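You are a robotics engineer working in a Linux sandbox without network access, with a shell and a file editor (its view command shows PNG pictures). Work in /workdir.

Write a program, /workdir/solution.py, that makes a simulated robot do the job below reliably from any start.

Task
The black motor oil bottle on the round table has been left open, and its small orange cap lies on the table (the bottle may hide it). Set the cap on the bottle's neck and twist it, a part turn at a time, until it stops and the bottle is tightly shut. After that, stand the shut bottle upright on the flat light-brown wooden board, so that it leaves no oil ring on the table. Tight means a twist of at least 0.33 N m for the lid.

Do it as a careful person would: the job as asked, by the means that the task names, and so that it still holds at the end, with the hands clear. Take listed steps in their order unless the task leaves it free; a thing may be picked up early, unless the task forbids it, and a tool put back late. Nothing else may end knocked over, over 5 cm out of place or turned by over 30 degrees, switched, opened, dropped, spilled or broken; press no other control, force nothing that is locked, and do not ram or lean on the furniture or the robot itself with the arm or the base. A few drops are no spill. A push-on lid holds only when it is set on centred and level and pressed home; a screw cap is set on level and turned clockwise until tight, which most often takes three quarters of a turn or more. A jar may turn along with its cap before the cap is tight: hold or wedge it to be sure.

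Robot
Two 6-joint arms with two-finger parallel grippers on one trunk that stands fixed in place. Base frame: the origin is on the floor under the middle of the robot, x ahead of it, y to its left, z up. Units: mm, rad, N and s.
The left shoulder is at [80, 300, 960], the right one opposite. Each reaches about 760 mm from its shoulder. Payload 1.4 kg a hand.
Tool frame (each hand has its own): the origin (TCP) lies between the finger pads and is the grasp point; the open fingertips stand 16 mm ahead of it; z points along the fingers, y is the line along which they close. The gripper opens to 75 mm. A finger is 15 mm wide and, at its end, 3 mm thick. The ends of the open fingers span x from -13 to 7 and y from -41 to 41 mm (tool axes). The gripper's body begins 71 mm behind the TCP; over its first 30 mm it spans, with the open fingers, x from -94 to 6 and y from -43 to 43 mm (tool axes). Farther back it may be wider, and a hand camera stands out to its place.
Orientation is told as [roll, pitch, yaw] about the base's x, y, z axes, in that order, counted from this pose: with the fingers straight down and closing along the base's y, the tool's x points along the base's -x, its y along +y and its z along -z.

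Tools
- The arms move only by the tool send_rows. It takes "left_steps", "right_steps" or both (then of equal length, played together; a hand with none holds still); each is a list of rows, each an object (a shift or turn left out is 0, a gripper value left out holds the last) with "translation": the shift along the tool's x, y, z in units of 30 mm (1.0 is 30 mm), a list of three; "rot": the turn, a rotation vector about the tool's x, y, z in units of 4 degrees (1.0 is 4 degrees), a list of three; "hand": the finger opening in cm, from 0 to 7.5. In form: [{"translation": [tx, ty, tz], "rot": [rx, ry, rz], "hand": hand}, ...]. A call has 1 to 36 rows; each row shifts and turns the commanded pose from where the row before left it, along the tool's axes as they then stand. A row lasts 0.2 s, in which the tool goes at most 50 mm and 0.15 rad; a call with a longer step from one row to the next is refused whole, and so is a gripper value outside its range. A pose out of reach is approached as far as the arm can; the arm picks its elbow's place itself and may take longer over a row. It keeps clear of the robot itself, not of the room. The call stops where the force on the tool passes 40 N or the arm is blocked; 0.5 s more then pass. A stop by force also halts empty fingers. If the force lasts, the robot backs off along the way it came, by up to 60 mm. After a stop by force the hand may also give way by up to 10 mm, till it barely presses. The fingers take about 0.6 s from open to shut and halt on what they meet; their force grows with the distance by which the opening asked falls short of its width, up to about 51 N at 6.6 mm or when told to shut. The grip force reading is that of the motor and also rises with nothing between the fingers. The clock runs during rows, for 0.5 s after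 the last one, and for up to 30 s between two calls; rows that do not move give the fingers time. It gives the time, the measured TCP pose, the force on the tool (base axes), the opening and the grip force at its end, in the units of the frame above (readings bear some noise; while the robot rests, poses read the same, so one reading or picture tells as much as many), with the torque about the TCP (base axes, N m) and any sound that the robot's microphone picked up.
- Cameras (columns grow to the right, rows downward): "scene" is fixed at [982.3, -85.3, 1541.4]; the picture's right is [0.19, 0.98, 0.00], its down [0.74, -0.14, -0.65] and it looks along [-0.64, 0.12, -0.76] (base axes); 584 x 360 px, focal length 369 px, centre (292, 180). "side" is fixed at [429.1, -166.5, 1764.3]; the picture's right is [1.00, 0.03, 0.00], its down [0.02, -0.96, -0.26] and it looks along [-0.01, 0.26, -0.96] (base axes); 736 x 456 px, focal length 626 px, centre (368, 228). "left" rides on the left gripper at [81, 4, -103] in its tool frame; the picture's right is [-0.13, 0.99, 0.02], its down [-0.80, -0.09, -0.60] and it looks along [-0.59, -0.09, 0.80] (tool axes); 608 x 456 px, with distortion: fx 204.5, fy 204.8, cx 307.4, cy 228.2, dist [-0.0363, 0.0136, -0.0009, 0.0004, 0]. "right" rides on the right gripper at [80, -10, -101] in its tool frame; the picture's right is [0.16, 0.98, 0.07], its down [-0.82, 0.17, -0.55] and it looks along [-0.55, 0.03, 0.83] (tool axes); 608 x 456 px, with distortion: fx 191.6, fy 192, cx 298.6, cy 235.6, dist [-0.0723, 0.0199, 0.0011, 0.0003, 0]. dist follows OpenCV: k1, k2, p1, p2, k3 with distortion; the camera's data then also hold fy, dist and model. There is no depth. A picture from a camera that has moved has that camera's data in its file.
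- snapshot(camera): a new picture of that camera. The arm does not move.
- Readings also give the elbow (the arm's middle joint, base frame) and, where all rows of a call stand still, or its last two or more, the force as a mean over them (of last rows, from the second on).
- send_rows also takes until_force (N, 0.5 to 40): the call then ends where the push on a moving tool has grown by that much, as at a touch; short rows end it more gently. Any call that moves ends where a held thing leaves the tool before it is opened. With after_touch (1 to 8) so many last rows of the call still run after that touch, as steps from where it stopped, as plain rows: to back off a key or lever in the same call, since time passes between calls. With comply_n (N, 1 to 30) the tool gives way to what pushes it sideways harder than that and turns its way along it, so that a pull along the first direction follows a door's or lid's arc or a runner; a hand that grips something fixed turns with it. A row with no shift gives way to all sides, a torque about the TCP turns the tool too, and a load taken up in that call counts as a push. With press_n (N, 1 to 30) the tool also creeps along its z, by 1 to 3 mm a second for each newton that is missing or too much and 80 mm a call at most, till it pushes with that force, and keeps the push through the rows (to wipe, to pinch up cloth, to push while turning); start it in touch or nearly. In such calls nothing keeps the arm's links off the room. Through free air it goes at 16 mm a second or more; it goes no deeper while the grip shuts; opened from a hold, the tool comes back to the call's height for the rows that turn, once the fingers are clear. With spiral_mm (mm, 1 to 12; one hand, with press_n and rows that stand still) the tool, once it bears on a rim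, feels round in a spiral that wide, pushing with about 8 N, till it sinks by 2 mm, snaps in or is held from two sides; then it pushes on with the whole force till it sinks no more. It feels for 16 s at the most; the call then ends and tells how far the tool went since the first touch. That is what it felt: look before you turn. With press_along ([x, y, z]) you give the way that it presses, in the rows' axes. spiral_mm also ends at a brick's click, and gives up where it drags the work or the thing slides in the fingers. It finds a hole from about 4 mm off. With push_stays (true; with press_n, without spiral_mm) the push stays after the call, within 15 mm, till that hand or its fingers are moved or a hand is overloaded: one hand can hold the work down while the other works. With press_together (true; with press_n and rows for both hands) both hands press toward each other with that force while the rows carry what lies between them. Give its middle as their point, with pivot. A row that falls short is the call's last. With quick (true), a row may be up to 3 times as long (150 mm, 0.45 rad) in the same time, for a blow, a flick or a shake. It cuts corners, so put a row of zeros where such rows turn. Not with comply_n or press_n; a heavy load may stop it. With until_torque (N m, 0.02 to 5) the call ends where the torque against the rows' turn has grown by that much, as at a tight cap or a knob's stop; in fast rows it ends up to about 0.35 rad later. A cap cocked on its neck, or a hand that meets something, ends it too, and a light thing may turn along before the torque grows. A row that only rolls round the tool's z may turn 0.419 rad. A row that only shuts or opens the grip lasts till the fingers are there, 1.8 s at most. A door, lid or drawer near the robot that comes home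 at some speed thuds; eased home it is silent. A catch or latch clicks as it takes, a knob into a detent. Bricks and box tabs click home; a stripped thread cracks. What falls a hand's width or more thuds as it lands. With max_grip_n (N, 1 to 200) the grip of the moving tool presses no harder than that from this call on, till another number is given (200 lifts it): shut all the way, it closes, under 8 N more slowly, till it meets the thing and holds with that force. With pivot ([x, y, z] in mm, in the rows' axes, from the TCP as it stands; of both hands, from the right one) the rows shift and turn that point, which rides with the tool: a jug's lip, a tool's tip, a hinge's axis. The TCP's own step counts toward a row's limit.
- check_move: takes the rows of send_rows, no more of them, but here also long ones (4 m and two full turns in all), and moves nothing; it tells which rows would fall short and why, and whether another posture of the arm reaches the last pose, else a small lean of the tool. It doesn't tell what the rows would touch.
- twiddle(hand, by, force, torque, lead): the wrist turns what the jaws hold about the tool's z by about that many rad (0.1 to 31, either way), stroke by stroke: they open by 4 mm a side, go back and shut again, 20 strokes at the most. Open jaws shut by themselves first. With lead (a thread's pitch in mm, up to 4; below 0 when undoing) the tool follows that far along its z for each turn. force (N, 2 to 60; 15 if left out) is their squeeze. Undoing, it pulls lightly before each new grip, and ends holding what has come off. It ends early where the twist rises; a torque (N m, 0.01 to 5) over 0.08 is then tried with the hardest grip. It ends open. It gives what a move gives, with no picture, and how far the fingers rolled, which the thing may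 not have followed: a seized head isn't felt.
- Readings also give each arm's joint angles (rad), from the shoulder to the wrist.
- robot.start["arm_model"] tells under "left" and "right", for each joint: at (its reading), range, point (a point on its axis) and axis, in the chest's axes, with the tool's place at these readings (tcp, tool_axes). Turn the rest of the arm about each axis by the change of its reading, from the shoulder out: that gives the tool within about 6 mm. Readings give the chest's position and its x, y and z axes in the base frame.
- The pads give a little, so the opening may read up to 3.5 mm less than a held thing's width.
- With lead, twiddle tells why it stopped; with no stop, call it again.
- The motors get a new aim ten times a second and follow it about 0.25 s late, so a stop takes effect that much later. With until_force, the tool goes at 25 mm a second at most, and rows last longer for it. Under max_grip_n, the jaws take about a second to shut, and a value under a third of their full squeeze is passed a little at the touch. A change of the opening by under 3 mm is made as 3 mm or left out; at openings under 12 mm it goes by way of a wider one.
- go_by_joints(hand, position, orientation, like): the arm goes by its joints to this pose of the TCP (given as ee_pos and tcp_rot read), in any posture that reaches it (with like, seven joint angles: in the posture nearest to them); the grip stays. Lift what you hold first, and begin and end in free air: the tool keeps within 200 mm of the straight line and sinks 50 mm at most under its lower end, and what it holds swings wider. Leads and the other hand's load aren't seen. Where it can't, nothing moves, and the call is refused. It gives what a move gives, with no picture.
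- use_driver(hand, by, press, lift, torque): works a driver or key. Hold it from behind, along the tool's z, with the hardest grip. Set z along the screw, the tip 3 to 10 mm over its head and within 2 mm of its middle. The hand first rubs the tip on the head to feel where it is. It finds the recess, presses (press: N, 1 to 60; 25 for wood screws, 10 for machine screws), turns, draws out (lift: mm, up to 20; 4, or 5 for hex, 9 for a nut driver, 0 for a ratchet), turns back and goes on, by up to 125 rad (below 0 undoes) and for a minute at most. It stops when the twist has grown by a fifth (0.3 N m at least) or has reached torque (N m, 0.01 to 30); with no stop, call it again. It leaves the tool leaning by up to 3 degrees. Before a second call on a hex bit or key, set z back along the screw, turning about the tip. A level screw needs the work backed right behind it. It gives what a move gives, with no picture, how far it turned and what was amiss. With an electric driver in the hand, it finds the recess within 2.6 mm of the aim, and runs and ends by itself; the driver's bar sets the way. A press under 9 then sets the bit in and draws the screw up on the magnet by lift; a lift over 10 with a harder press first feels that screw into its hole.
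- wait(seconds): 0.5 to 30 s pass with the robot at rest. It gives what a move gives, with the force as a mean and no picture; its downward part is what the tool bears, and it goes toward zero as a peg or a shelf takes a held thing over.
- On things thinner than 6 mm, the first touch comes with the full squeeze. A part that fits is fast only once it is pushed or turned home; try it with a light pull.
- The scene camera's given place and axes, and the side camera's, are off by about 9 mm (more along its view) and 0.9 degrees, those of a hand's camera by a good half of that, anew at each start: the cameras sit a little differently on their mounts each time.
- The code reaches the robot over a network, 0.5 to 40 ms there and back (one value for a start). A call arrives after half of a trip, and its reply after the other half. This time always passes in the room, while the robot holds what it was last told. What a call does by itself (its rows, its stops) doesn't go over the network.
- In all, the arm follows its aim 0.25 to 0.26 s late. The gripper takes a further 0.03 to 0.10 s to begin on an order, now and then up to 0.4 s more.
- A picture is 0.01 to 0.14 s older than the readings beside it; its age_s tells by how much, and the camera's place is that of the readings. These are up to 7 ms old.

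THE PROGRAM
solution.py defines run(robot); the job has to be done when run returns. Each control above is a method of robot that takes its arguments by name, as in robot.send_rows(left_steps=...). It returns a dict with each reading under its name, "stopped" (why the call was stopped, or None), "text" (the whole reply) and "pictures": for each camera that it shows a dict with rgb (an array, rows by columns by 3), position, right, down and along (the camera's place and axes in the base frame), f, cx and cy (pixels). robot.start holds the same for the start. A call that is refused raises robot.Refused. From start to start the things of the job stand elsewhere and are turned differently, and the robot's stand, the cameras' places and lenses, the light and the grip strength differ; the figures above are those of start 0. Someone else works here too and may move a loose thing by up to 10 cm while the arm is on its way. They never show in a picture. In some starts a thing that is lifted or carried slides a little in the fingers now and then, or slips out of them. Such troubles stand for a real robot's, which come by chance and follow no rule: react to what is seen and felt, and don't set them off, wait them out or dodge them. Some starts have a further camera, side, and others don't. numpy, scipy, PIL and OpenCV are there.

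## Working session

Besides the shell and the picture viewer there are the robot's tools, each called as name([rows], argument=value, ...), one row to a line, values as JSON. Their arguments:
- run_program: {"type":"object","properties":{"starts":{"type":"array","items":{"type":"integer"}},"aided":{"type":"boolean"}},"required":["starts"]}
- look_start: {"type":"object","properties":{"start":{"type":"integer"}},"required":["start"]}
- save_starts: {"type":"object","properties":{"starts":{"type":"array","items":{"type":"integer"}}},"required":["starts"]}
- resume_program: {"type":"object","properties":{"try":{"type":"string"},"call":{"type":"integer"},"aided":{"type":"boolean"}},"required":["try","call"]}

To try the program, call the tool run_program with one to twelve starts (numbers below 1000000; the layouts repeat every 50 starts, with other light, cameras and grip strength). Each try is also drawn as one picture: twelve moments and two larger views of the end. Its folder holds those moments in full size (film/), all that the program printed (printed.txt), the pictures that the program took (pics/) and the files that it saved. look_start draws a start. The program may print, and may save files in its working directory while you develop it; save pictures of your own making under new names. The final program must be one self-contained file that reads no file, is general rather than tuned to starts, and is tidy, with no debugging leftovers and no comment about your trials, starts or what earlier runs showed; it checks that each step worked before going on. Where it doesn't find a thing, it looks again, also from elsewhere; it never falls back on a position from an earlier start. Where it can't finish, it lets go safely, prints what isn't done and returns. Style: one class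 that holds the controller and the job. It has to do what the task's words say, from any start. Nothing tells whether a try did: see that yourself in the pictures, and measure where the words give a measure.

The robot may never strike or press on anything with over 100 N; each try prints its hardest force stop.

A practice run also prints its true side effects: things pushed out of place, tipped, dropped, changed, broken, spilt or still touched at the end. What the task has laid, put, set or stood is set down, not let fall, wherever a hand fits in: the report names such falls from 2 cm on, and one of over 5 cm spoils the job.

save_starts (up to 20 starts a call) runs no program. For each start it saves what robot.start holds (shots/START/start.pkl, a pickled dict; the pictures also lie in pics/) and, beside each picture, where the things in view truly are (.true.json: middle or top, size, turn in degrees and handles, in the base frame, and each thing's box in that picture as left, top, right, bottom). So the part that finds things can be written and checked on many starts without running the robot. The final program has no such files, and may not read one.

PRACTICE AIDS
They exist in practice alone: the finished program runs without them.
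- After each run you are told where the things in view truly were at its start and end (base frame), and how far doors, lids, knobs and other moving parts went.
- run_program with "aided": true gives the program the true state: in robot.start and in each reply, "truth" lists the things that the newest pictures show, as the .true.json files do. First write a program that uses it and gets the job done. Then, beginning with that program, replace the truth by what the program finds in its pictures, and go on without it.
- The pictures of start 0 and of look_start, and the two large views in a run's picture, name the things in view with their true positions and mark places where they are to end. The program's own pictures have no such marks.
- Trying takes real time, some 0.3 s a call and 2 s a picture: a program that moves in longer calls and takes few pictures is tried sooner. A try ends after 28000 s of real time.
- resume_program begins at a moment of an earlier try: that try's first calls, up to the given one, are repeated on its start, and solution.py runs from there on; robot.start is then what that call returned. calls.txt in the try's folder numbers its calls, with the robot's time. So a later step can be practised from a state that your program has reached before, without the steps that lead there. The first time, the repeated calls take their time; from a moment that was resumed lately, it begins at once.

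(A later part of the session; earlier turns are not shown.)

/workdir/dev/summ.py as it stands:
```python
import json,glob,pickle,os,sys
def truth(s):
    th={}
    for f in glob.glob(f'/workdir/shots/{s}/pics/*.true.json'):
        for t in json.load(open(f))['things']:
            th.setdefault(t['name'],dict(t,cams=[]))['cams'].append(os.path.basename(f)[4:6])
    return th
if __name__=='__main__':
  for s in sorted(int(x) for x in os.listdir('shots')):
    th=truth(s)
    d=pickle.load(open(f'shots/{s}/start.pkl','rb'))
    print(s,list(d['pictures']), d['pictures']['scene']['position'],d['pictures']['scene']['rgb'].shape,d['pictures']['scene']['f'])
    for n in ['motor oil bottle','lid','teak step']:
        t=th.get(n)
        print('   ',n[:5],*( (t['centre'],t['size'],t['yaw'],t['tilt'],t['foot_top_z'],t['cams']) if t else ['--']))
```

View /workdir/dev/m_scene.png

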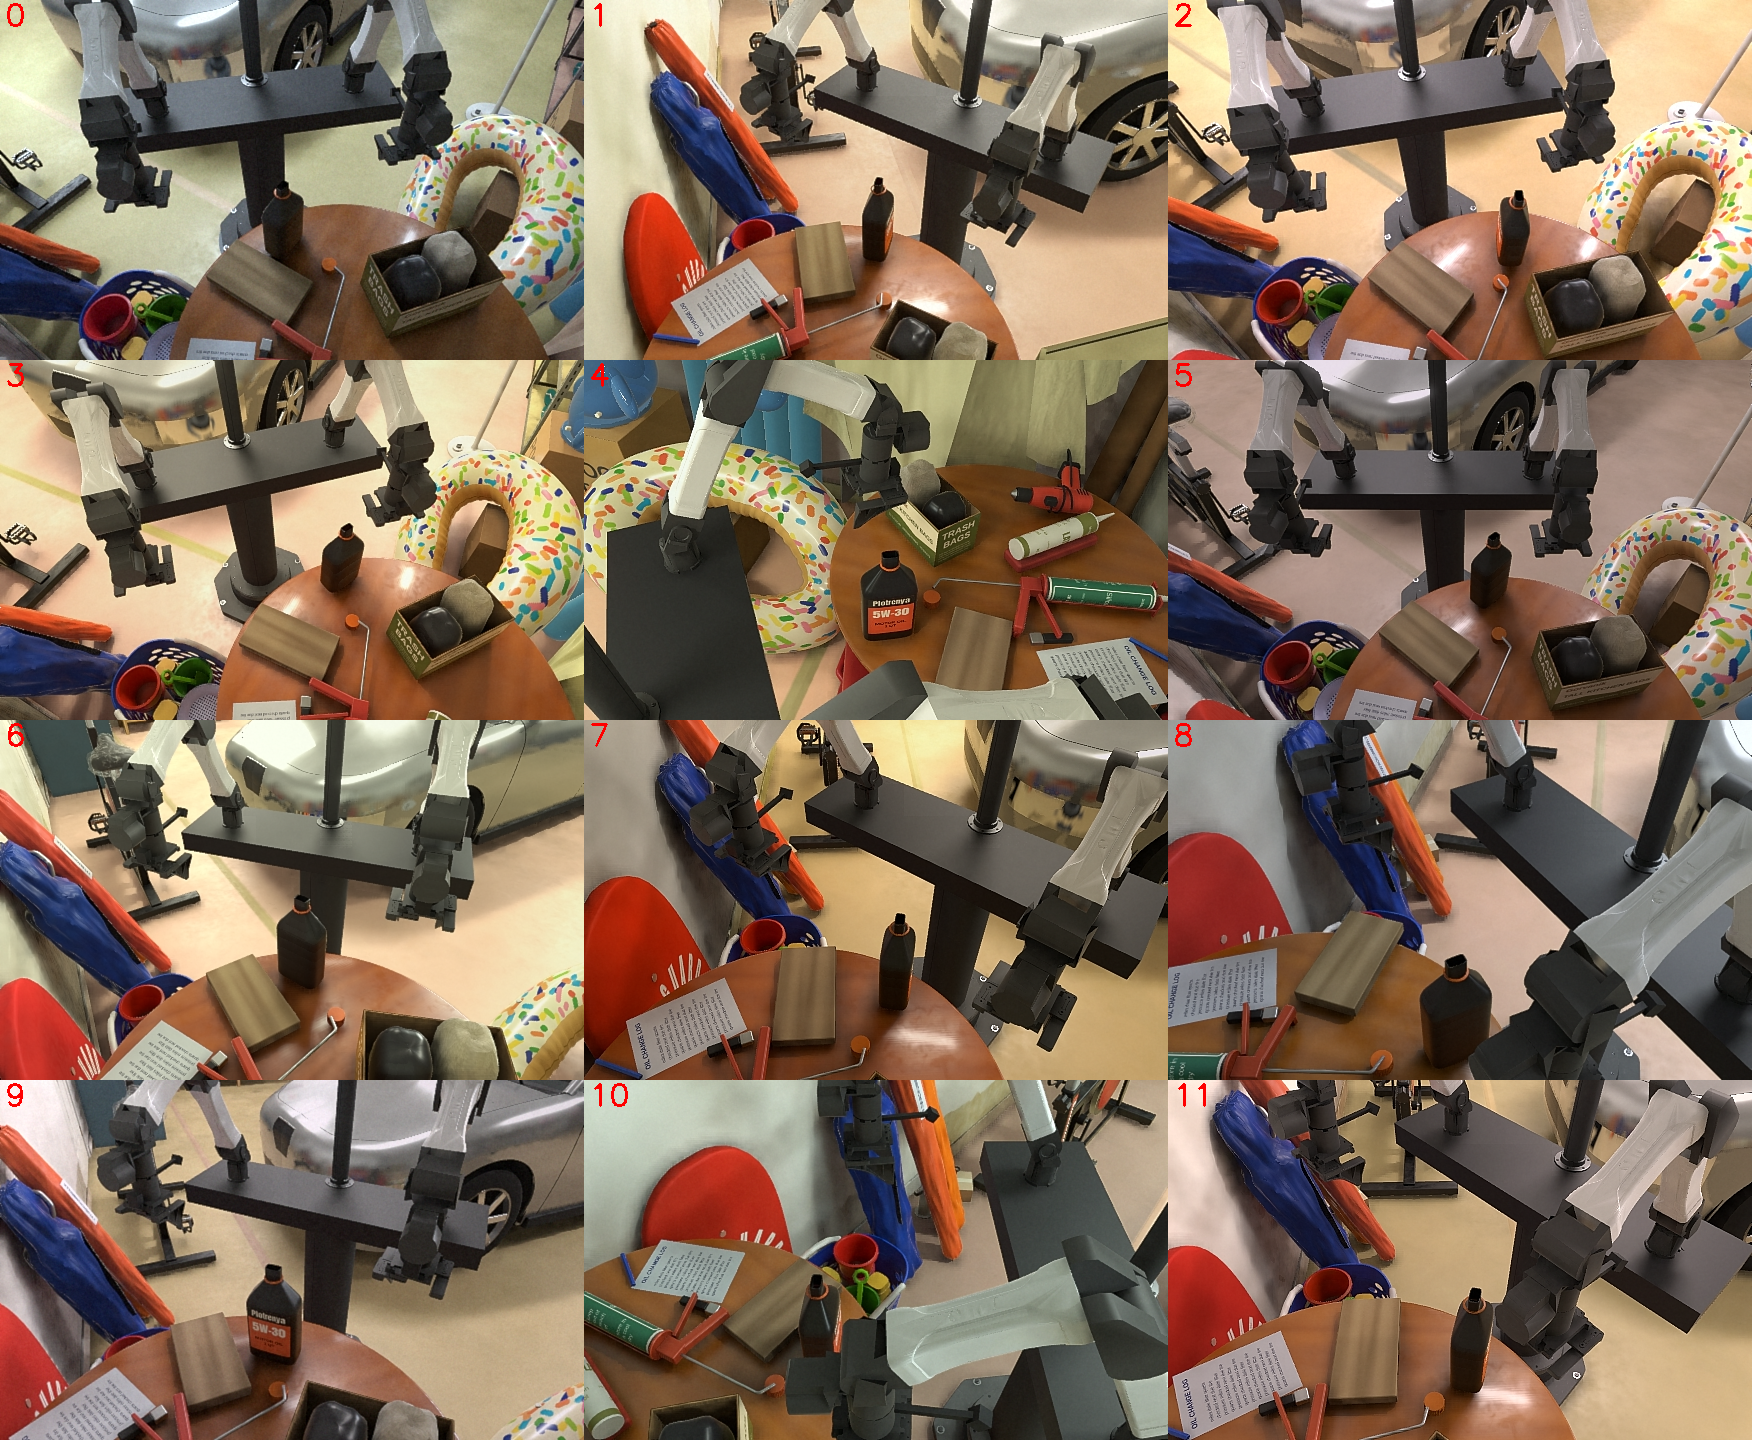

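View /workdir/dev/m_side.png

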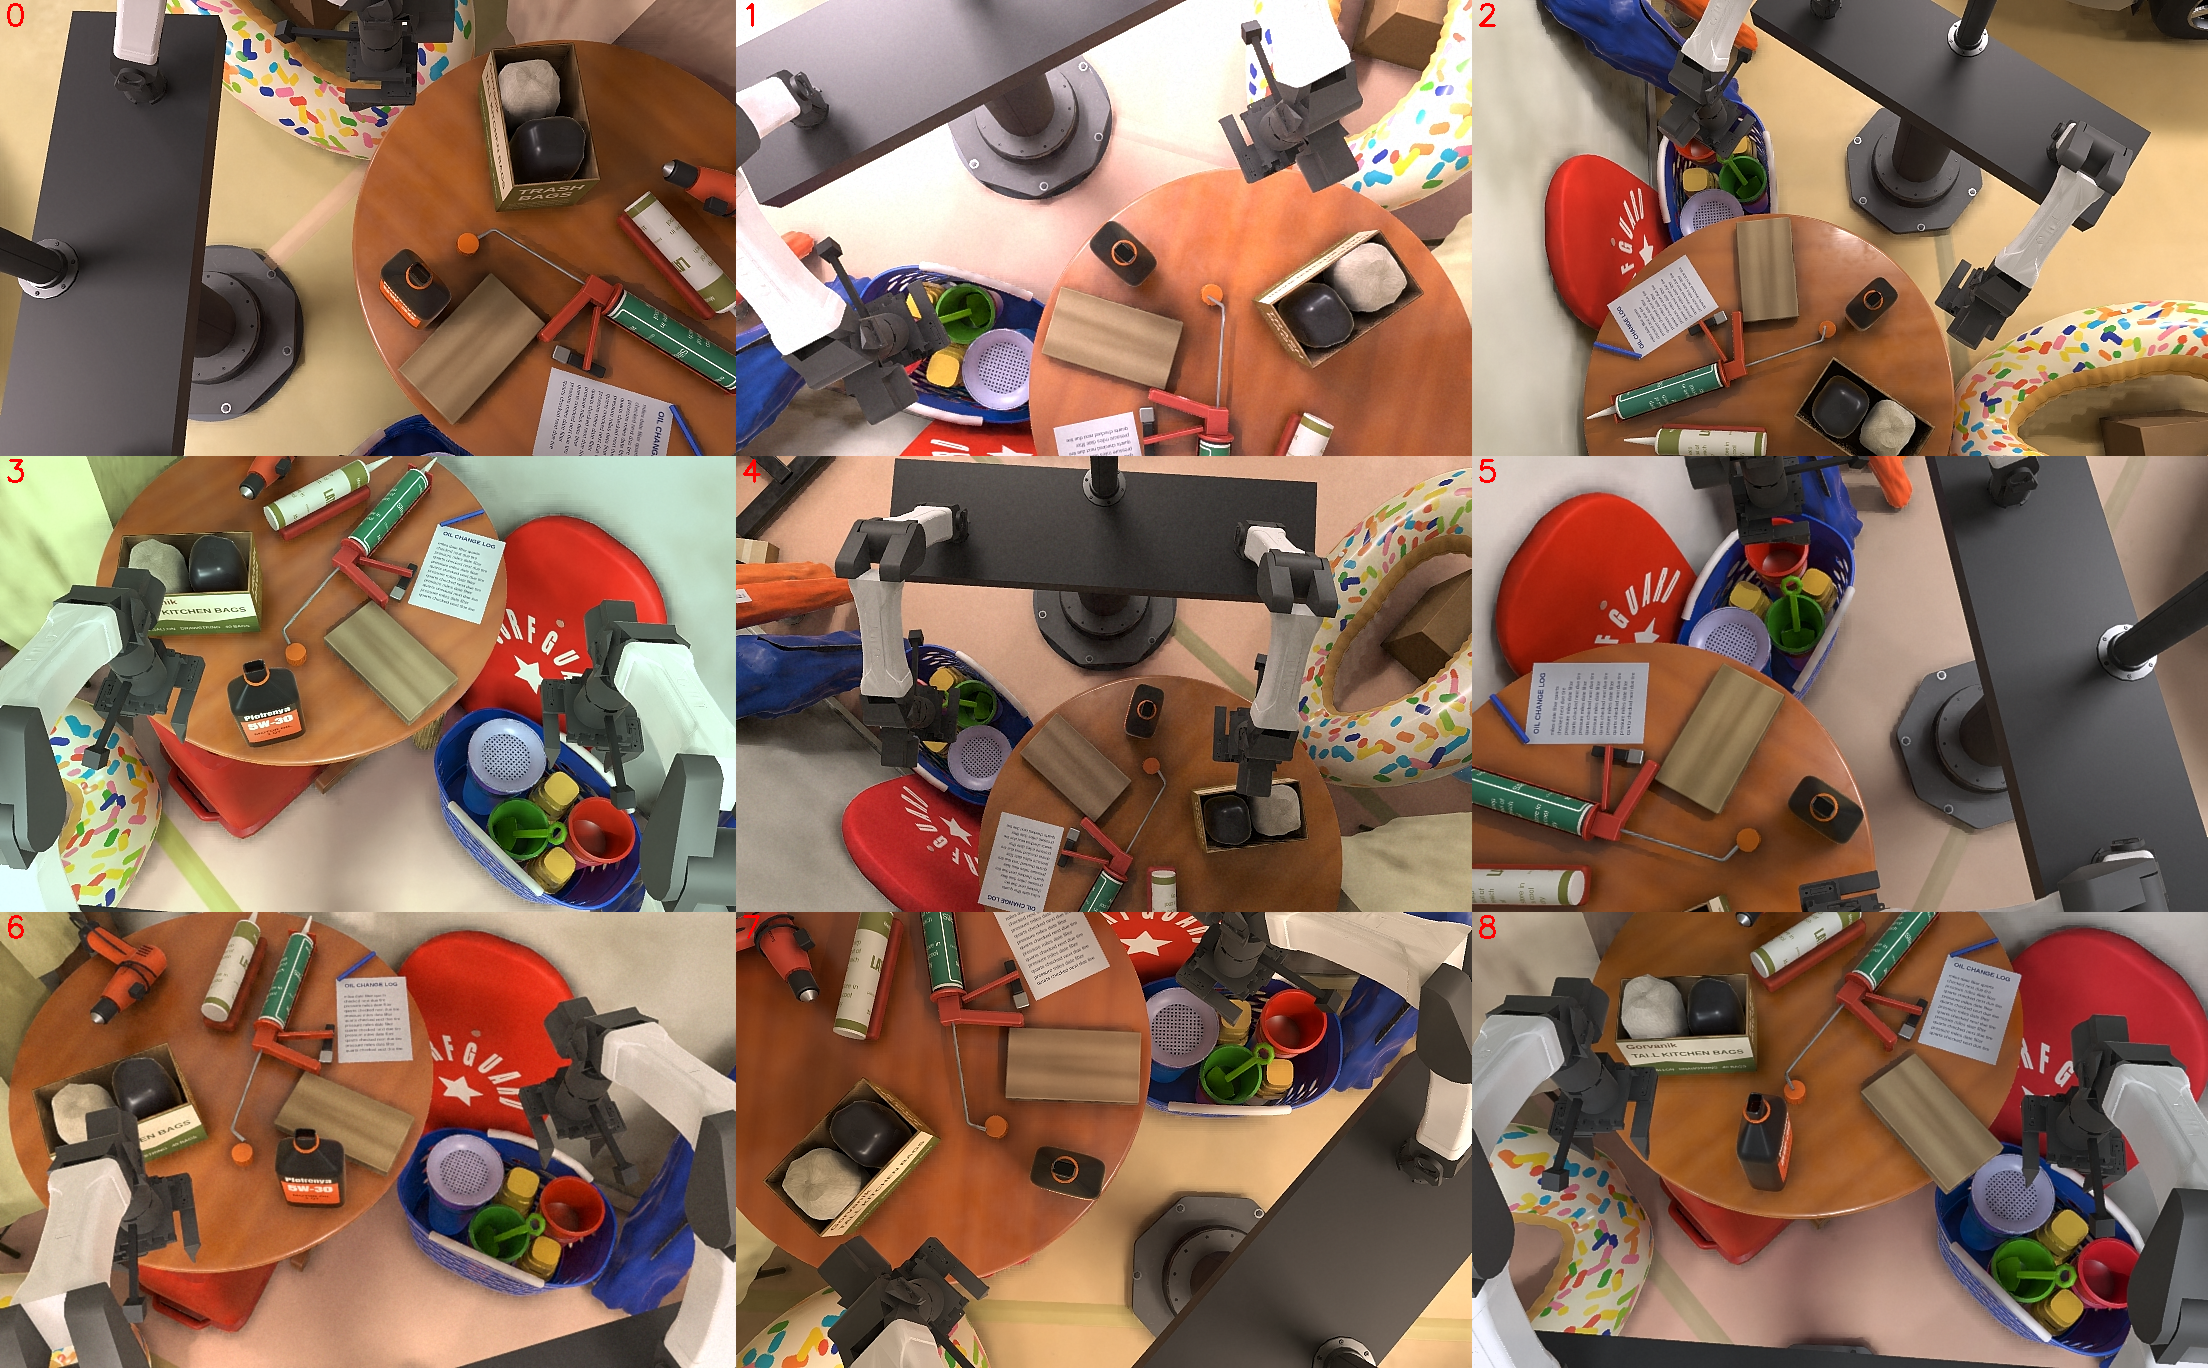

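View /workdir/dev/m_left.png

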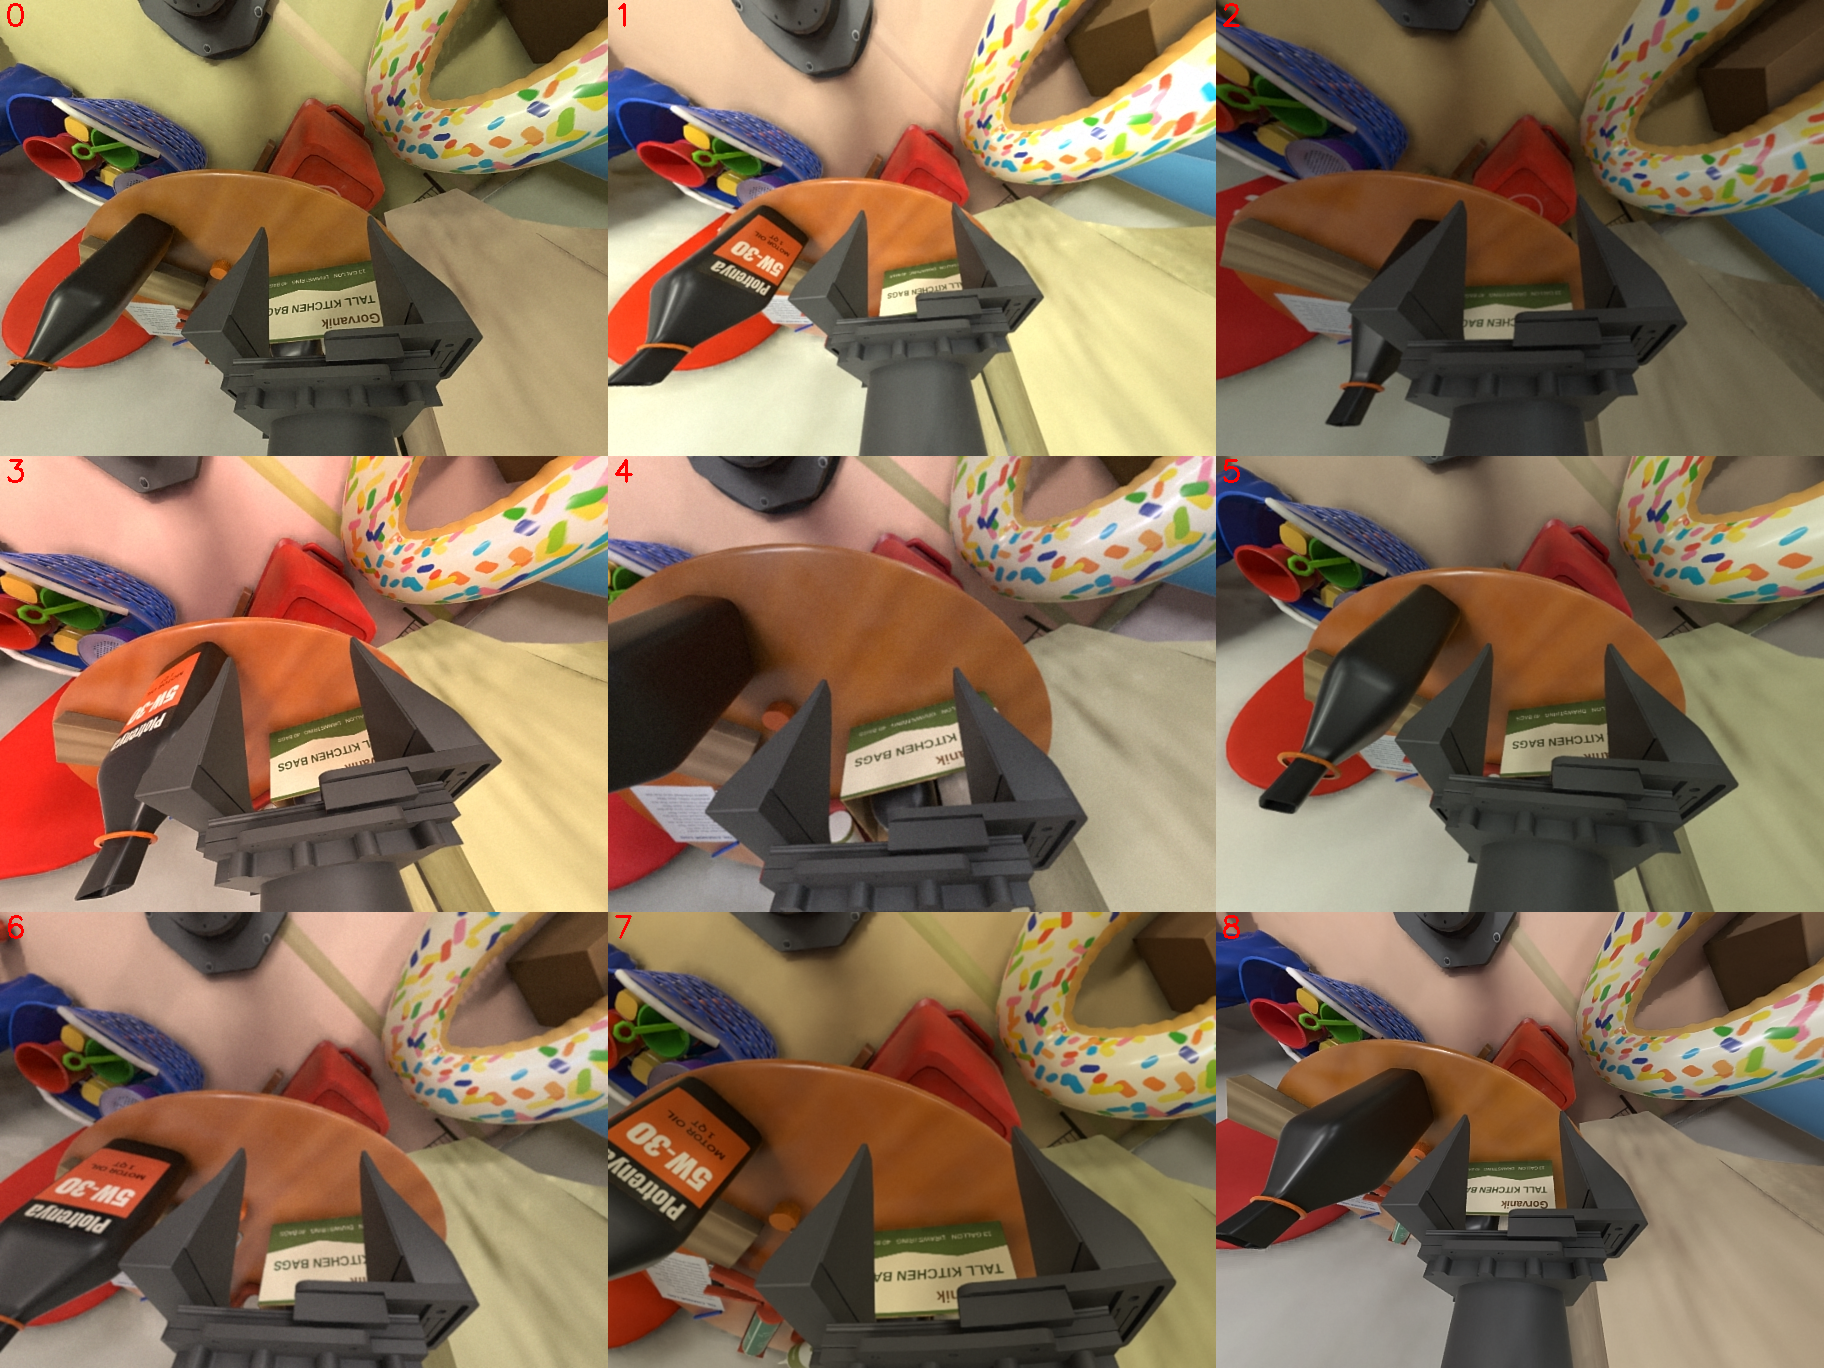

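```bash
cd /workdir && cat > dev/zoom.py <<'E'
import pickle,sys,cv2,numpy as np,json
cam=sys.argv[1]; name=sys.argv[2]; half=int(sys.argv[3]); sc=int(sys.argv[4]); n=int(sys.argv[5]); ss=list(map(int,sys.argv[7:]))
ims=[]
for s in ss:
    d=pickle.load(open(f'shots/{s}/start.pkl','rb'))
    im=d['pictures'][cam]['rgb'][:,:,::-1].copy()
    t=[t for t in json.load(open(f'shots/{s}/pics/000_{cam}.true.json'))['things'] if t['name']==name]
    if not t: continue
    b=t[0]['box']; cx,cy=(b[0]+b[2])//2,(b[1]+b[3])//2
    im=cv2.copyMakeBorder(im,half,half,half,half,0)[cy:cy+2*half,cx:cx+2*half]
    im=cv2.resize(im,None,fx=sc,fy=sc,interpolation=cv2.INTER_CUBIC)
    cv2.putText(im,str(s),(5,20),0,.7,(255,255,255),2)
    ims.append(im)
while len(ims)%n: ims.append(ims[0]*0)
cv2.imwrite(sys.argv[6],np.vstack([np.hstack(ims[i:i+n]) for i in range(0,len(ims),n)]))
E
python3 dev/zoom.py side lid 32 3 8 dev/z1.png $(seq 0 39); python3 - <<'E'
import pickle,cv2,numpy as np
def crop(s,c,x0,y0,w,h,k):
    im=pickle.load(open(f'/workdir/shots/{s}/start.pkl','rb'))['pictures'][c]['rgb'][y0:y0+h,x0:x0+w,::-1]
    im=(255*(im/255.)**.6).astype(np.uint8)
    return cv2.resize(im,None,fx=k,fy=k,interpolation=cv2.INTER_CUBIC)
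cv2.imwrite('/workdir/dev/z2.png',np.hstack([crop(3,'left',60,330,120,120,5),crop(5,'left',30,250,120,120,5),crop(4,'scene',260,175,120,120,5)]))
E
```

```text
(no output)
```

View /workdir/dev/z1.png

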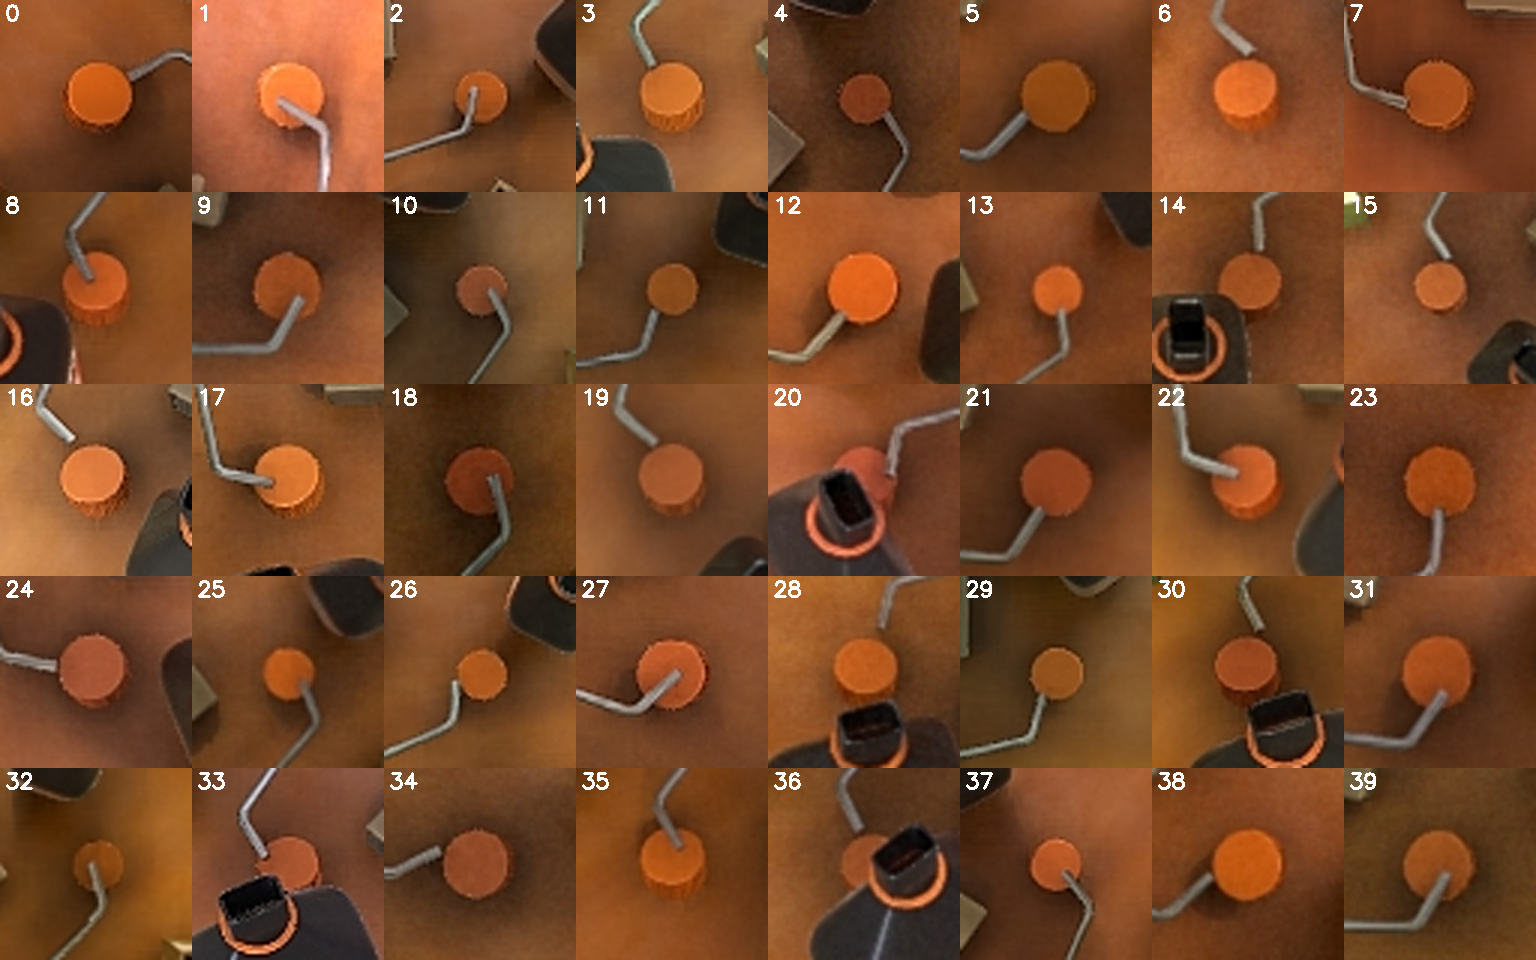

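View /workdir/dev/z2.png

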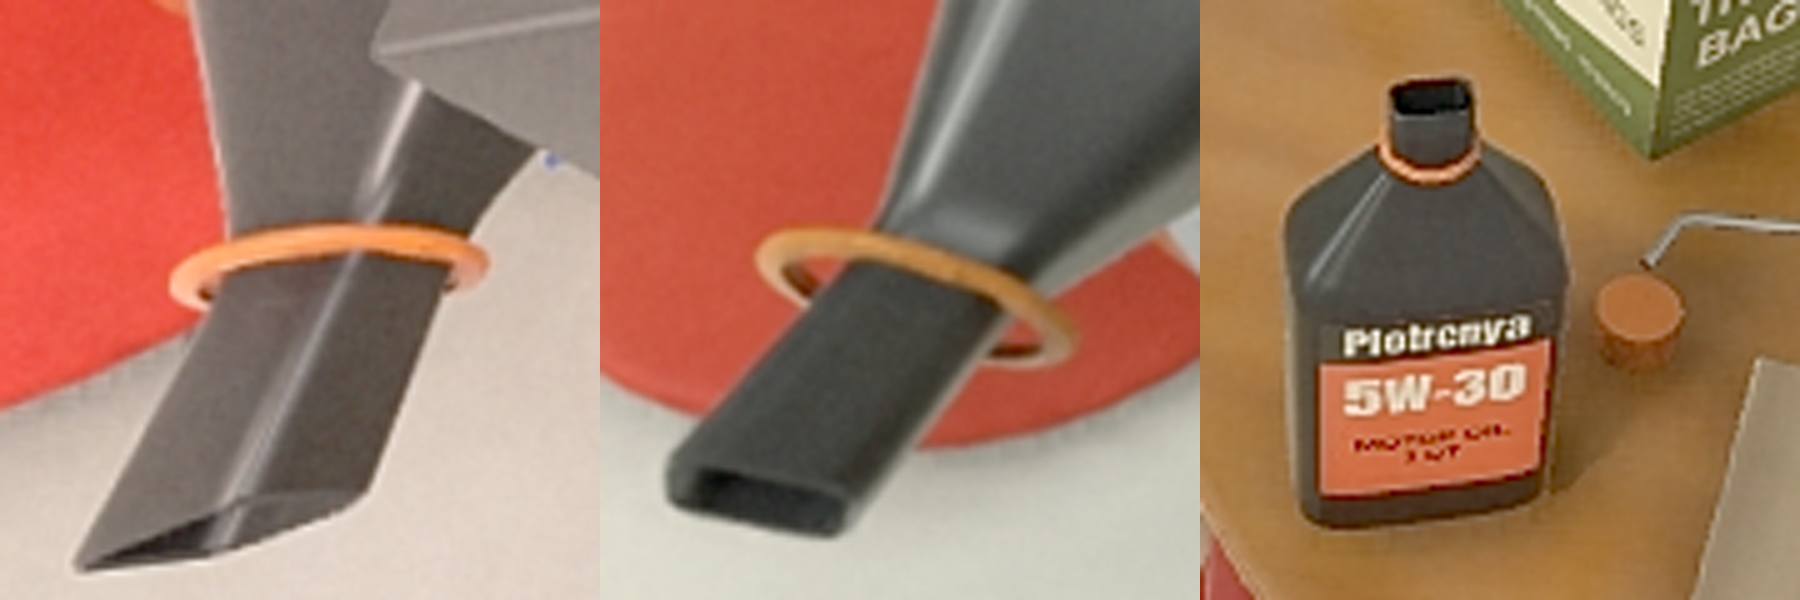

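```bash
cd /workdir && cat > dev/kin.py <<'E'
import numpy as np, pickle
from scipy.spatial.transform import Rotation as Rot
DOWN=np.diag([-1.,1.,-1.])
def rv(v): return Rot.from_rotvec(v).as_matrix()
def tool_R(heading,tilt,roll=0.):
    return rv([0,0,heading])@rv([0,-tilt,0])@DOWN@rv([0,0,roll])
class Kin:
    def __init__(s,m,chest):
        k=[0,1,3,4,5,6]
        s.at=np.array(m['at'])[k]; s.rng=np.array(m['range'])[k]; s.pt=np.array(m['point'])[k]+chest
        s.ax=np.array(m['axis'])[k]; s.ax/=np.linalg.norm(s.ax,axis=1)[:,None]
        s.tcp=np.array(m['tcp'])+chest; s.R=np.array(m['tool_axes']).T
    def fk(s,q,full=False):
        R=np.eye(3);t=np.zeros(3);P=[];A=[]
        for i in range(6):
            P.append(R@s.pt[i]+t);A.append(R@s.ax[i])
            Ri=rv(s.ax[i]*(q[i]-s.at[i])); t=R@(s.pt[i]-Ri@s.pt[i])+t; R=R@Ri
        p=R@s.tcp+t
        if full:
            P=np.array(P);A=np.array(A)
            return p,R@s.R,np.vstack([np.cross(A,p-P).T,A.T]),P
        return p,R@s.R
    def ik(s,p,R,q=None,margin=0.03):
        q=s.at.copy() if q is None else q.copy()
        W=np.array([1,1,1,200,200,200.])
        for i in range(60):
            a,B,J,_=s.fk(q,True)
            e=np.r_[p-a,Rot.from_matrix(R@B.T).as_rotvec()]*W
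            if np.linalg.norm(e)<.3: return q
            J=J*W[:,None]
            d=np.linalg.solve(J.T@J+100*np.eye(6),J.T@e); d*=min(1,.4/abs(d).max())
            q=np.clip(q+d,s.rng[:,0]+margin,s.rng[:,1]-margin)
        return None
def load(st=0):
    d=pickle.load(open(f'/workdir/shots/{st}/start.pkl','rb'))
    return {h:Kin(d['arm_model'][h],np.array(d['chest position'])) for h in('left','right')},d
if __name__=='__main__':
    K,d=load(); L=K['left']
    print(L.R, Rot.from_euler('xyz',d['left_tcp_rot']).as_matrix()@DOWN)
    for z in(745,850,960):
      for dist in (400,450,500,550,600,640):
        out=[]
        for tilt in (0,15,30,45,60,75,90):
            ok=[h for h in range(-130,131,10) if L.ik(np.array([60+dist,300,z]),tool_R(np.radians(h),np.radians(tilt))) is not None]
            out.append(f'{tilt}:'+(f'{min(ok)}..{max(ok)}({len(ok)})' if ok else '-'))
        print(z,dist,*out)
E
python3 dev/kin.py; python3 - <<'E'
import sys; sys.path.insert(0,'/workdir/dev')
import pickle,numpy as np
from summ import truth
p=pickle.load(open('/workdir/shots/0/start.pkl','rb'))['pictures']['side']
P=[]
for u,v in [(353,245),(380,140),(450,70),(560,40),(700,75),(385,360),(440,425)]:
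    r=p['along']+p['right']*(u-p['cx'])/p['f']+p['down']*(v-p['cy'])/p['f']; P.append((p['position']+r*(729-p['position'][2])/r[2])[:2])
P=np.array(P); a=np.linalg.lstsq(np.c_[2*P,np.ones(len(P))],(P**2).sum(1),rcond=None)[0]; print('table',a[:2],np.sqrt(a[2]+a[0]**2+a[1]**2))
for s in range(0,40,3):
    t=truth(s); r=t['red caulk gun rod']; b=t['rag box']
    print(s,r['centre'],r['axis'],r['now'],b['centre'],b['yaw'],sorted(set(t)-set(truth(0))))
E
```

```text
[[-0.9998  0.0054 -0.0188]
 [ 0.0055  1.     -0.0058]
 [ 0.0188 -0.0059 -0.9998]] [[-0.99980701  0.0048859  -0.01902828]
 [ 0.00499908  0.99997007 -0.0059049 ]
 [ 0.01899886 -0.00599888 -0.99980151]]
745 400 0:-120..120(25) 15:-110..110(23) 30:-100..100(21) 45:-90..90(19) 60:-80..80(17) 75:-70..70(8) 90:-
745 450 0:-120..120(25) 15:-110..110(23) 30:-100..100(21) 45:-90..90(19) 60:-80..80(17) 75:-70..70(12) 90:-
745 500 0:-120..120(18) 15:-110..110(23) 30:-100..100(21) 45:-90..90(19) 60:-80..80(17) 75:-80..80(17) 90:-60..60(2)
745 550 0:-120..120(2) 15:-40..40(9) 30:-70..70(15) 45:-70..70(15) 60:-70..70(15) 75:-70..70(15) 90:-60..60(6)
745 600 0:- 15:- 30:-30..30(7) 45:-60..60(13) 60:-60..60(13) 75:-60..60(13) 90:-70..70(15)
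745 640 0:- 15:- 30:- 45:-40..40(9) 60:-50..50(11) 75:-60..60(13) 90:-60..60(13)
850 400 0:-120..120(25) 15:-110..110(23) 30:-100..100(21) 45:-90..90(19) 60:-80..80(17) 75:-70..70(15) 90:-
850 450 0:-120..120(25) 15:-110..110(23) 30:-100..100(21) 45:-90..90(19) 60:-80..80(17) 75:-70..70(15) 90:-60..60(2)
850 500 0:-120..120(12) 15:-110..110(23) 30:-90..90(19) 45:-80..80(17) 60:-80..80(17) 75:-70..70(15) 90:-60..60(6)
850 550 0:- 15:- 30:-60..60(13) 45:-70..70(15) 60:-70..70(15) 75:-70..70(15) 90:-60..60(13)
850 600 0:- 15:- 30:-10..10(3) 45:-50..50(11) 60:-60..60(13) 75:-60..60(13) 90:-70..70(15)
850 640 0:- 15:- 30:- 45:-30..30(7) 60:-50..50(11) 75:-60..60(13) 90:-70..70(15)
960 400 0:-120..120(25) 15:-110..110(23) 30:-90..90(19) 45:-80..80(17) 60:-80..80(17) 75:-70..70(15) 90:-60..60(13)
960 450 0:-120..120(6) 15:-80..80(17) 30:-80..80(17) 45:-80..80(17) 60:-70..70(15) 75:-70..70(15) 90:-60..60(13)
960 500 0:- 15:- 30:-60..60(13) 45:-70..70(15) 60:-70..70(15) 75:-70..70(15) 90:-60..60(13)
960 550 0:- 15:- 30:-30..30(7) 45:-60..60(13) 60:-60..60(13) 75:-70..70(15) 90:-60..60(13)
960 600 0:- 15:- 30:- 45:-30..30(7) 60:-50..50(11) 75:-60..60(13) 90:-70..70(15)
960 640 0:- 15:- 30:- 45:- 60:-40..40(9) 75:-50..50(11) 90:-70..70(15)
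table [792.20519928  99.54578875] 393.9895365405958
0 [735.0, 45.0, 759.0] [0.86, -0.51, 0.0] -0.0 [691.0, 274.0, 795.0] -83.0 []
3 [758.0, 101.0, 761.0] [0.86, -0.51, 0.0] -0.0 [714.0, 331.0, 795.0] -83.0 []
6 [748.0, 127.0, 765.0] [0.88, -0.48, 0.0] -0.0 [696.0, 354.0, 799.0] -81.0 []Traceback (most recent call last):
  File "<stdin>", line 10, in <module>
KeyError: 'red caulk gun rod'
```

```bash
cd /workdir && cat > solution.py <<'E'
import numpy as np, pickle, time
from scipy.spatial.transform import Rotation as Rot
DOWN=np.diag([-1.,1.,-1.])
def rv(v): return Rot.from_rotvec(v).as_matrix()
def tool_R(h,t): return rv([0,0,np.radians(h)])@rv([0,-np.radians(t),0])@DOWN
def pose(r,h): return np.array(r[h+'_ee_pos']),Rot.from_euler('xyz',r[h+'_tcp_rot']).as_matrix()@DOWN
def rows(p0,R0,p1,R1,step=30,ang=.1):
    w=Rot.from_matrix(R0.T@R1).as_rotvec()
    n=int(max(1,np.ceil(max(np.linalg.norm(p1-p0)/step,np.linalg.norm(w)/ang))))
    return [dict(translation=((R0@rv(w*i/n)).T@(p1-p0)/n/30).tolist(),rot=(np.degrees(w/n)/4).tolist()) for i in range(n)]
def run(robot):
    np.set_printoptions(precision=2,suppress=True)
    r=robot.start; log=[r]
    print(list(r.keys())); print(r.get('truth'))
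    cmd={h:pose(r,h) for h in('left','right')}
    def go(h,p,R,verbose=False):
        p=np.array(p,float)
        rs=rows(*cmd[h],p,R)
        t=time.time()
        c=robot.check_move(**{h+'_steps':rs})
        print('check',c['text'][:400], list(c.keys()) if verbose else '')
        r=robot.send_rows(**{h+'_steps':rs}); cmd[h]=(p,R)
        a,B=pose(r,h)
        print(h,p,'err',a-p,np.degrees(Rot.from_matrix(B@R.T).as_rotvec()),r['stopped'],list(r['pictures']),r[h+'_ft_force'],r[h+'_moment'],r['t'],round(time.time()-t,2))
        if verbose: print(r['text'])
        t=time.time()
        s=robot.snapshot(camera=h); log.append(s)
        if verbose: print(list(s.keys()),s['text'],time.time()-t)
        return r
    go('left',[400,250,1020],tool_R(-20,20),True)
    r=robot.send_rows(left_steps=[{}]*3); print(r['text'])
    r=robot.send_rows(left_steps=[{}]*3); print(r['left_ee_pos'])
    r=robot.wait(seconds=1); print(r['text'])
    go('left',[480,130,1020],tool_R(-20,25))
    go('left',[500,30,1020],tool_R(-30,35))
    log.append(robot.snapshot(camera='side'));log.append(robot.snapshot(camera='scene'))
    go('left',[500,30,1020],tool_R(10,40))
    go('left',[500,30,1020],tool_R(-70,40))
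    go('left',[420,250,1020],tool_R(-30,20))
    go('left',[440,200,900],tool_R(-30,10))
    go('left',[520,150,830],tool_R(-25,30))
    go('left',[400,300,900],tool_R(0,0))
    go('right',[430,-220,950],tool_R(40,20))
    go('right',[420,-150,880],tool_R(50,60))
    go('right',[420,-120,860],tool_R(50,85))
    log.append(robot.snapshot(camera='side'));log.append(robot.snapshot(camera='scene'))
    c=robot.check_move(right_steps=[dict(translation=[0,0,20])]); print(c['text'])
    pickle.dump(log,open('log.pkl','wb'))
E
```

```text
(no output)
```

run_program(starts=[0], aided=true)

```text
start 0: the program ran to its end; ended at 26 s after 44 calls; force stops 0; side effects: none; picture: runs/003_start0/film.png
truly, at the start (base frame, mm): motor oil bottle middle [493.0, -6.0, 840.0], turned -46.0 degrees; teak step middle [593.0, -83.0, 741.0], turned 47.0 degrees; rag bundle middle [673.0, 320.0, 812.0]; rag box middle [691.0, 274.0, 795.0], turned -83.0 degrees; lid middle [588.0, 87.0, 740.0], turned -95.0 degrees; trash bag roll middle [702.0, 224.0, 809.0], turned -83.0 degrees; chuck key middle [765.0, -101.0, 737.0], turned 157.0 degrees; service leaflet middle [802.0, -203.0, 729.0], its own corners [[724.0, -110.0, 729.0], [688.0, -245.0, 729.0], [881.0, -297.0, 729.0], [917.0, -162.0, 729.0]], 100% lying open; red caulk gun rod middle [735.0, 45.0, 759.0], slid to -0.0 (shut 0.0, open 160.0)
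truly, at the end (base frame, mm): motor oil bottle middle [493.0, -6.0, 840.0], turned -46.0 degrees; teak step middle [593.0, -83.0, 741.0], turned 47.0 degrees; rag bundle middle [673.0, 320.0, 812.0]; lid middle [588.0, 87.0, 740.0], turned -95.0 degrees; rag box middle [691.0, 274.0, 795.0], turned -83.0 degrees; trash bag roll middle [702.0, 224.0, 809.0], turned -83.0 degrees; chuck key middle [765.0, -101.0, 737.0], turned 157.0 degrees; red caulk gun rod middle [735.0, 45.0, 759.0], slid to -0.0 (shut 0.0, open 160.0); red caulk gun trigger middle [781.0, -64.0, 759.0], turned to -0.0 degrees (shut 0.0, open 24.0); service leaflet middle [802.0, -203.0, 729.0], its own corners [[724.0, -110.0, 729.0], [688.0, -245.0, 729.0], [881.0, -297.0, 729.0], [917.0, -162.0, 729.0]], 100% lying open; red caulk gun middle [861.0, -80.0, 759.0], turned -31.0 degrees
truly, parts that move: red caulk gun rod slides from 0 (shut) to 160 (open) mm: -0 at the start, -0 to -0 on the way, -0 at the end; red caulk gun trigger turns from 0 (shut) to 24 (open) degrees: -0 at the start, -0 to -0 on the way, -0 at the end
ot: [-0.002, -0.338, -0.339]
left_ft_force: [0.8, 1.0, -0.4]
left_mean force: [0.81, 0.26, -1.53]
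left_moment: [0.02, -0.08, 0.03]
left_gripper_width: 74.9
left_grasp_force: 0.0
left_joint angles: [0.131, 0.141, 0.0, 1.529, 1.14, 1.501, -0.195]
left_elbow: [116.9, 291.9, 1221.0]
right_ee_pos: [397.0, -299.6, 884.1]
right_tcp_rot: [-0.005, 0.0, 0.012]
right_ft_force: [-0.9, -0.7, 0.6]
right_mean force: [0.33, -0.02, -0.07]
right_moment: [0.01, 0.01, 0.01]
right_gripper_width: 74.9
right_grasp_force: 0.0
right_joint angles: [0.005, 0.468, 0.0, 1.63, 1.044, 1.576, -0.007]
right_elbow: [199.2, -299.1, 1196.2]
chest position: [-0.2, -0.0, 960.0]
chest axes: [[1.0, 0.0, 0.0], [0.0, 1.0, 0.0], [0.0, 0.0, 1.0]]
check every row is in reach 
left [ 480.  130. 1020.] err [-1.9  0.8  1.5] [-0.13 -0.05 -0.04] None [] [-7.9, 3.6, -4.0] [-0.03, -0.05, -0.1] 7.0 1.48
check every row is in reach 
left [ 500.   30. 1020.] err [-3.5  2.7  1.3] [-0.03  0.6   0.15] None [] [-7.2, 4.4, -4.0] [0.04, 0.01, 0.02] 8.3 1.26
check every row is in reach 
left [ 500.   30. 1020.] err [0.1 0.7 3.2] [-0.28 -0.16 -0.17] None [] [-8.7, 7.7, -5.9] [-0.04, -0.07, -0.06] 10.4 2.05
check every row is in reach 
left [ 500.   30. 1020.] err [-1.2 -0.4  3.5] [ 0.11 -0.61  0.33] None [] [3.2, -2.4, 2.4] [0.03, 0.0, 0.06] 13.8 3.06
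check every row is in reach 
left [ 420.  250. 1020.] err [ 4.7 -2.5 -1.6] [-0.4  -0.36 -0.48] None [] [3.9, -1.1, 2.2] [0.02, -0.05, 0.0] 15.9 1.93
check every row is in reach 
left [440. 200. 900.] err [0.7 0.8 5.2] [-0.36 -0.62 -0.42] None [] [-2.0, 1.7, 1.3] [0.0, 0.08, -0.04] 17.4 1.37
check every row is in reach 
left [520. 150. 830.] err [0.9 1.3 7.2] [-0.16 -0.58  0.13] None [] [0.9, -0.3, 2.5] [0.08, 0.14, -0.05] 18.7 1.2
check every row is in reach 
left [400. 300. 900.] err [-1.9 -2.1 -5. ] [-0.17  1.09 -0.28] None [] [-0.3, 0.0, -2.6] [-0.08, -0.09, -0.05] 20.6 1.83
check every row is in reach 
right [ 430. -220.  950.] err [-4.1 -2.9 -6.5] [-0.65  1.55 -0.81] None [] [-1.1, -0.6, -2.6] [-0.04, 0.04, -0.08] 22.8 2.0
check every row is in reach 
right [ 420. -150.  880.] err [ 3.3 -1.1  3.5] [-0.28 -0.77 -0.35] None [] [0.6, -0.9, 3.0] [-0.09, 0.05, -0.03] 24.9 1.97
check every row is in reach 
right [ 420. -120.  860.] err [ 3.9 -3.2  4.5] [-1.55  0.47 -0.7 ] None [] [0.6, -0.2, 0.8] [-0.04, -0.04, -0.01] 26.4 1.51
right hand would fall short: row 1 (row 1: the arm is stretched; short by 223.0 mm and 0.0 rad; no clear posture reaches the last pose from here)
```

```bash
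cd /workdir && ls runs/003_start0 runs/003_start0/pics | head -60 | tr '\n' ' '; cut -c1-300 runs/003_start0/printed.txt | head -50 | grep -v '^right_\|^left_\|^chest'; head -5 runs/003_start0/calls.txt | cut -c1-200; cat > dev/mlog.py <<'E'
import sys,glob,cv2,numpy as np
d=sys.argv[1]; fs=sorted(glob.glob(d+'/pics/*.png'))
n=int(sys.argv[2]); k=float(sys.argv[3])
if len(sys.argv)>4: fs=[fs[int(i)] for i in sys.argv[4:]]
ims=[]
for f in fs:
    im=cv2.resize(cv2.imread(f),(int(608*k),int(456*k)),interpolation=cv2.INTER_AREA); cv2.putText(im,f.split('/')[-1][:-4],(5,20),0,.6,(0,0,255),2); ims.append(im)
while len(ims)%n: ims.append(ims[0]*0)
cv2.imwrite('/workdir/dev/m.png',np.vstack([np.hstack(ims[i:i+n]) for i in range(0,len(ims),n)]))
E
python3 dev/mlog.py runs/003_start0 4 0.8
```

```text
runs/003_start0: calls.txt film film.png log.pkl pics printed.txt solution.py  runs/003_start0/pics: 000_left.json 000_left.png 000_right.json 000_right.png 000_scene.json 000_scene.png 000_side.json 000_side.png 003_left.json 003_left.png 010_left.json 010_left.png 013_left.json 013_left.png 014_side.json 014_side.png 015_scene.json 015_scene.png 018_left.json 018_left.png 022_left.json 022_left.png 025_left.json 025_left.png 028_left.json 028_left.png 031_left.json 031_left.png 035_left.json 035_left.png 038_right.json 038_right.png 041_right.json 041_right.png 045_right.json 045_right.png 046_side.json 046_side.png 047_scene.json 047_scene.png ['stopped', 'text', 't', 'left_ee_pos', 'left_tcp_rot', 'left_ft_force', 'left_moment', 'left_gripper_width', 'left_grasp_force', 'left_joint angles', 'left_elbow', 'right_ee_pos', 'right_tcp_rot', 'right_ft_force', 'right_moment', 'right_gripper_width', 'right_grasp_force', 'right_joint angles', 'r
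[{'name': 'motor oil bottle', 'centre': [493.0, -6.0, 840.0], 'size': [103.0, 62.0, 223.0], 'yaw': -46.0, 'tilt': 0, 'foot_top_z': [729.0, 952.0]}, {'name': 'teak step', 'centre': [593.0, -83.0, 741.0], 'size': [220.0, 120.0, 25.0], 'yaw': 47.0, 'tilt': 0, 'foot_top_z': [729.0, 754.0]}, {'name': 'ra
check every row is in reach ['stopped', 'text', 'every row is in reach', 'truth', 'pictures']
left [ 400.  250. 1020.] err [ 0.9  2.  -4.5] [0.11 0.63 0.54] None [] [-1.9, 0.3, -2.9] [0.0, -0.06, 0.06] 1.7 1.67
t: 1.7
left joints allow a turn about the tool's z of: [1.92, -2.269]
['stopped', 'text', 'taken', 'truth', 'pictures'] taken 0.6012454032897949
t: 2.9
left joints allow a turn about the tool's z of: [1.92, -2.269]
[400.9, 251.9, 1015.5]
t: 5.5
1 0.0 s check_move
2 1.7 s send_rows
3 1.7 s snapshot
4 2.9 s send_rows
5 4.0 s send_rows
```

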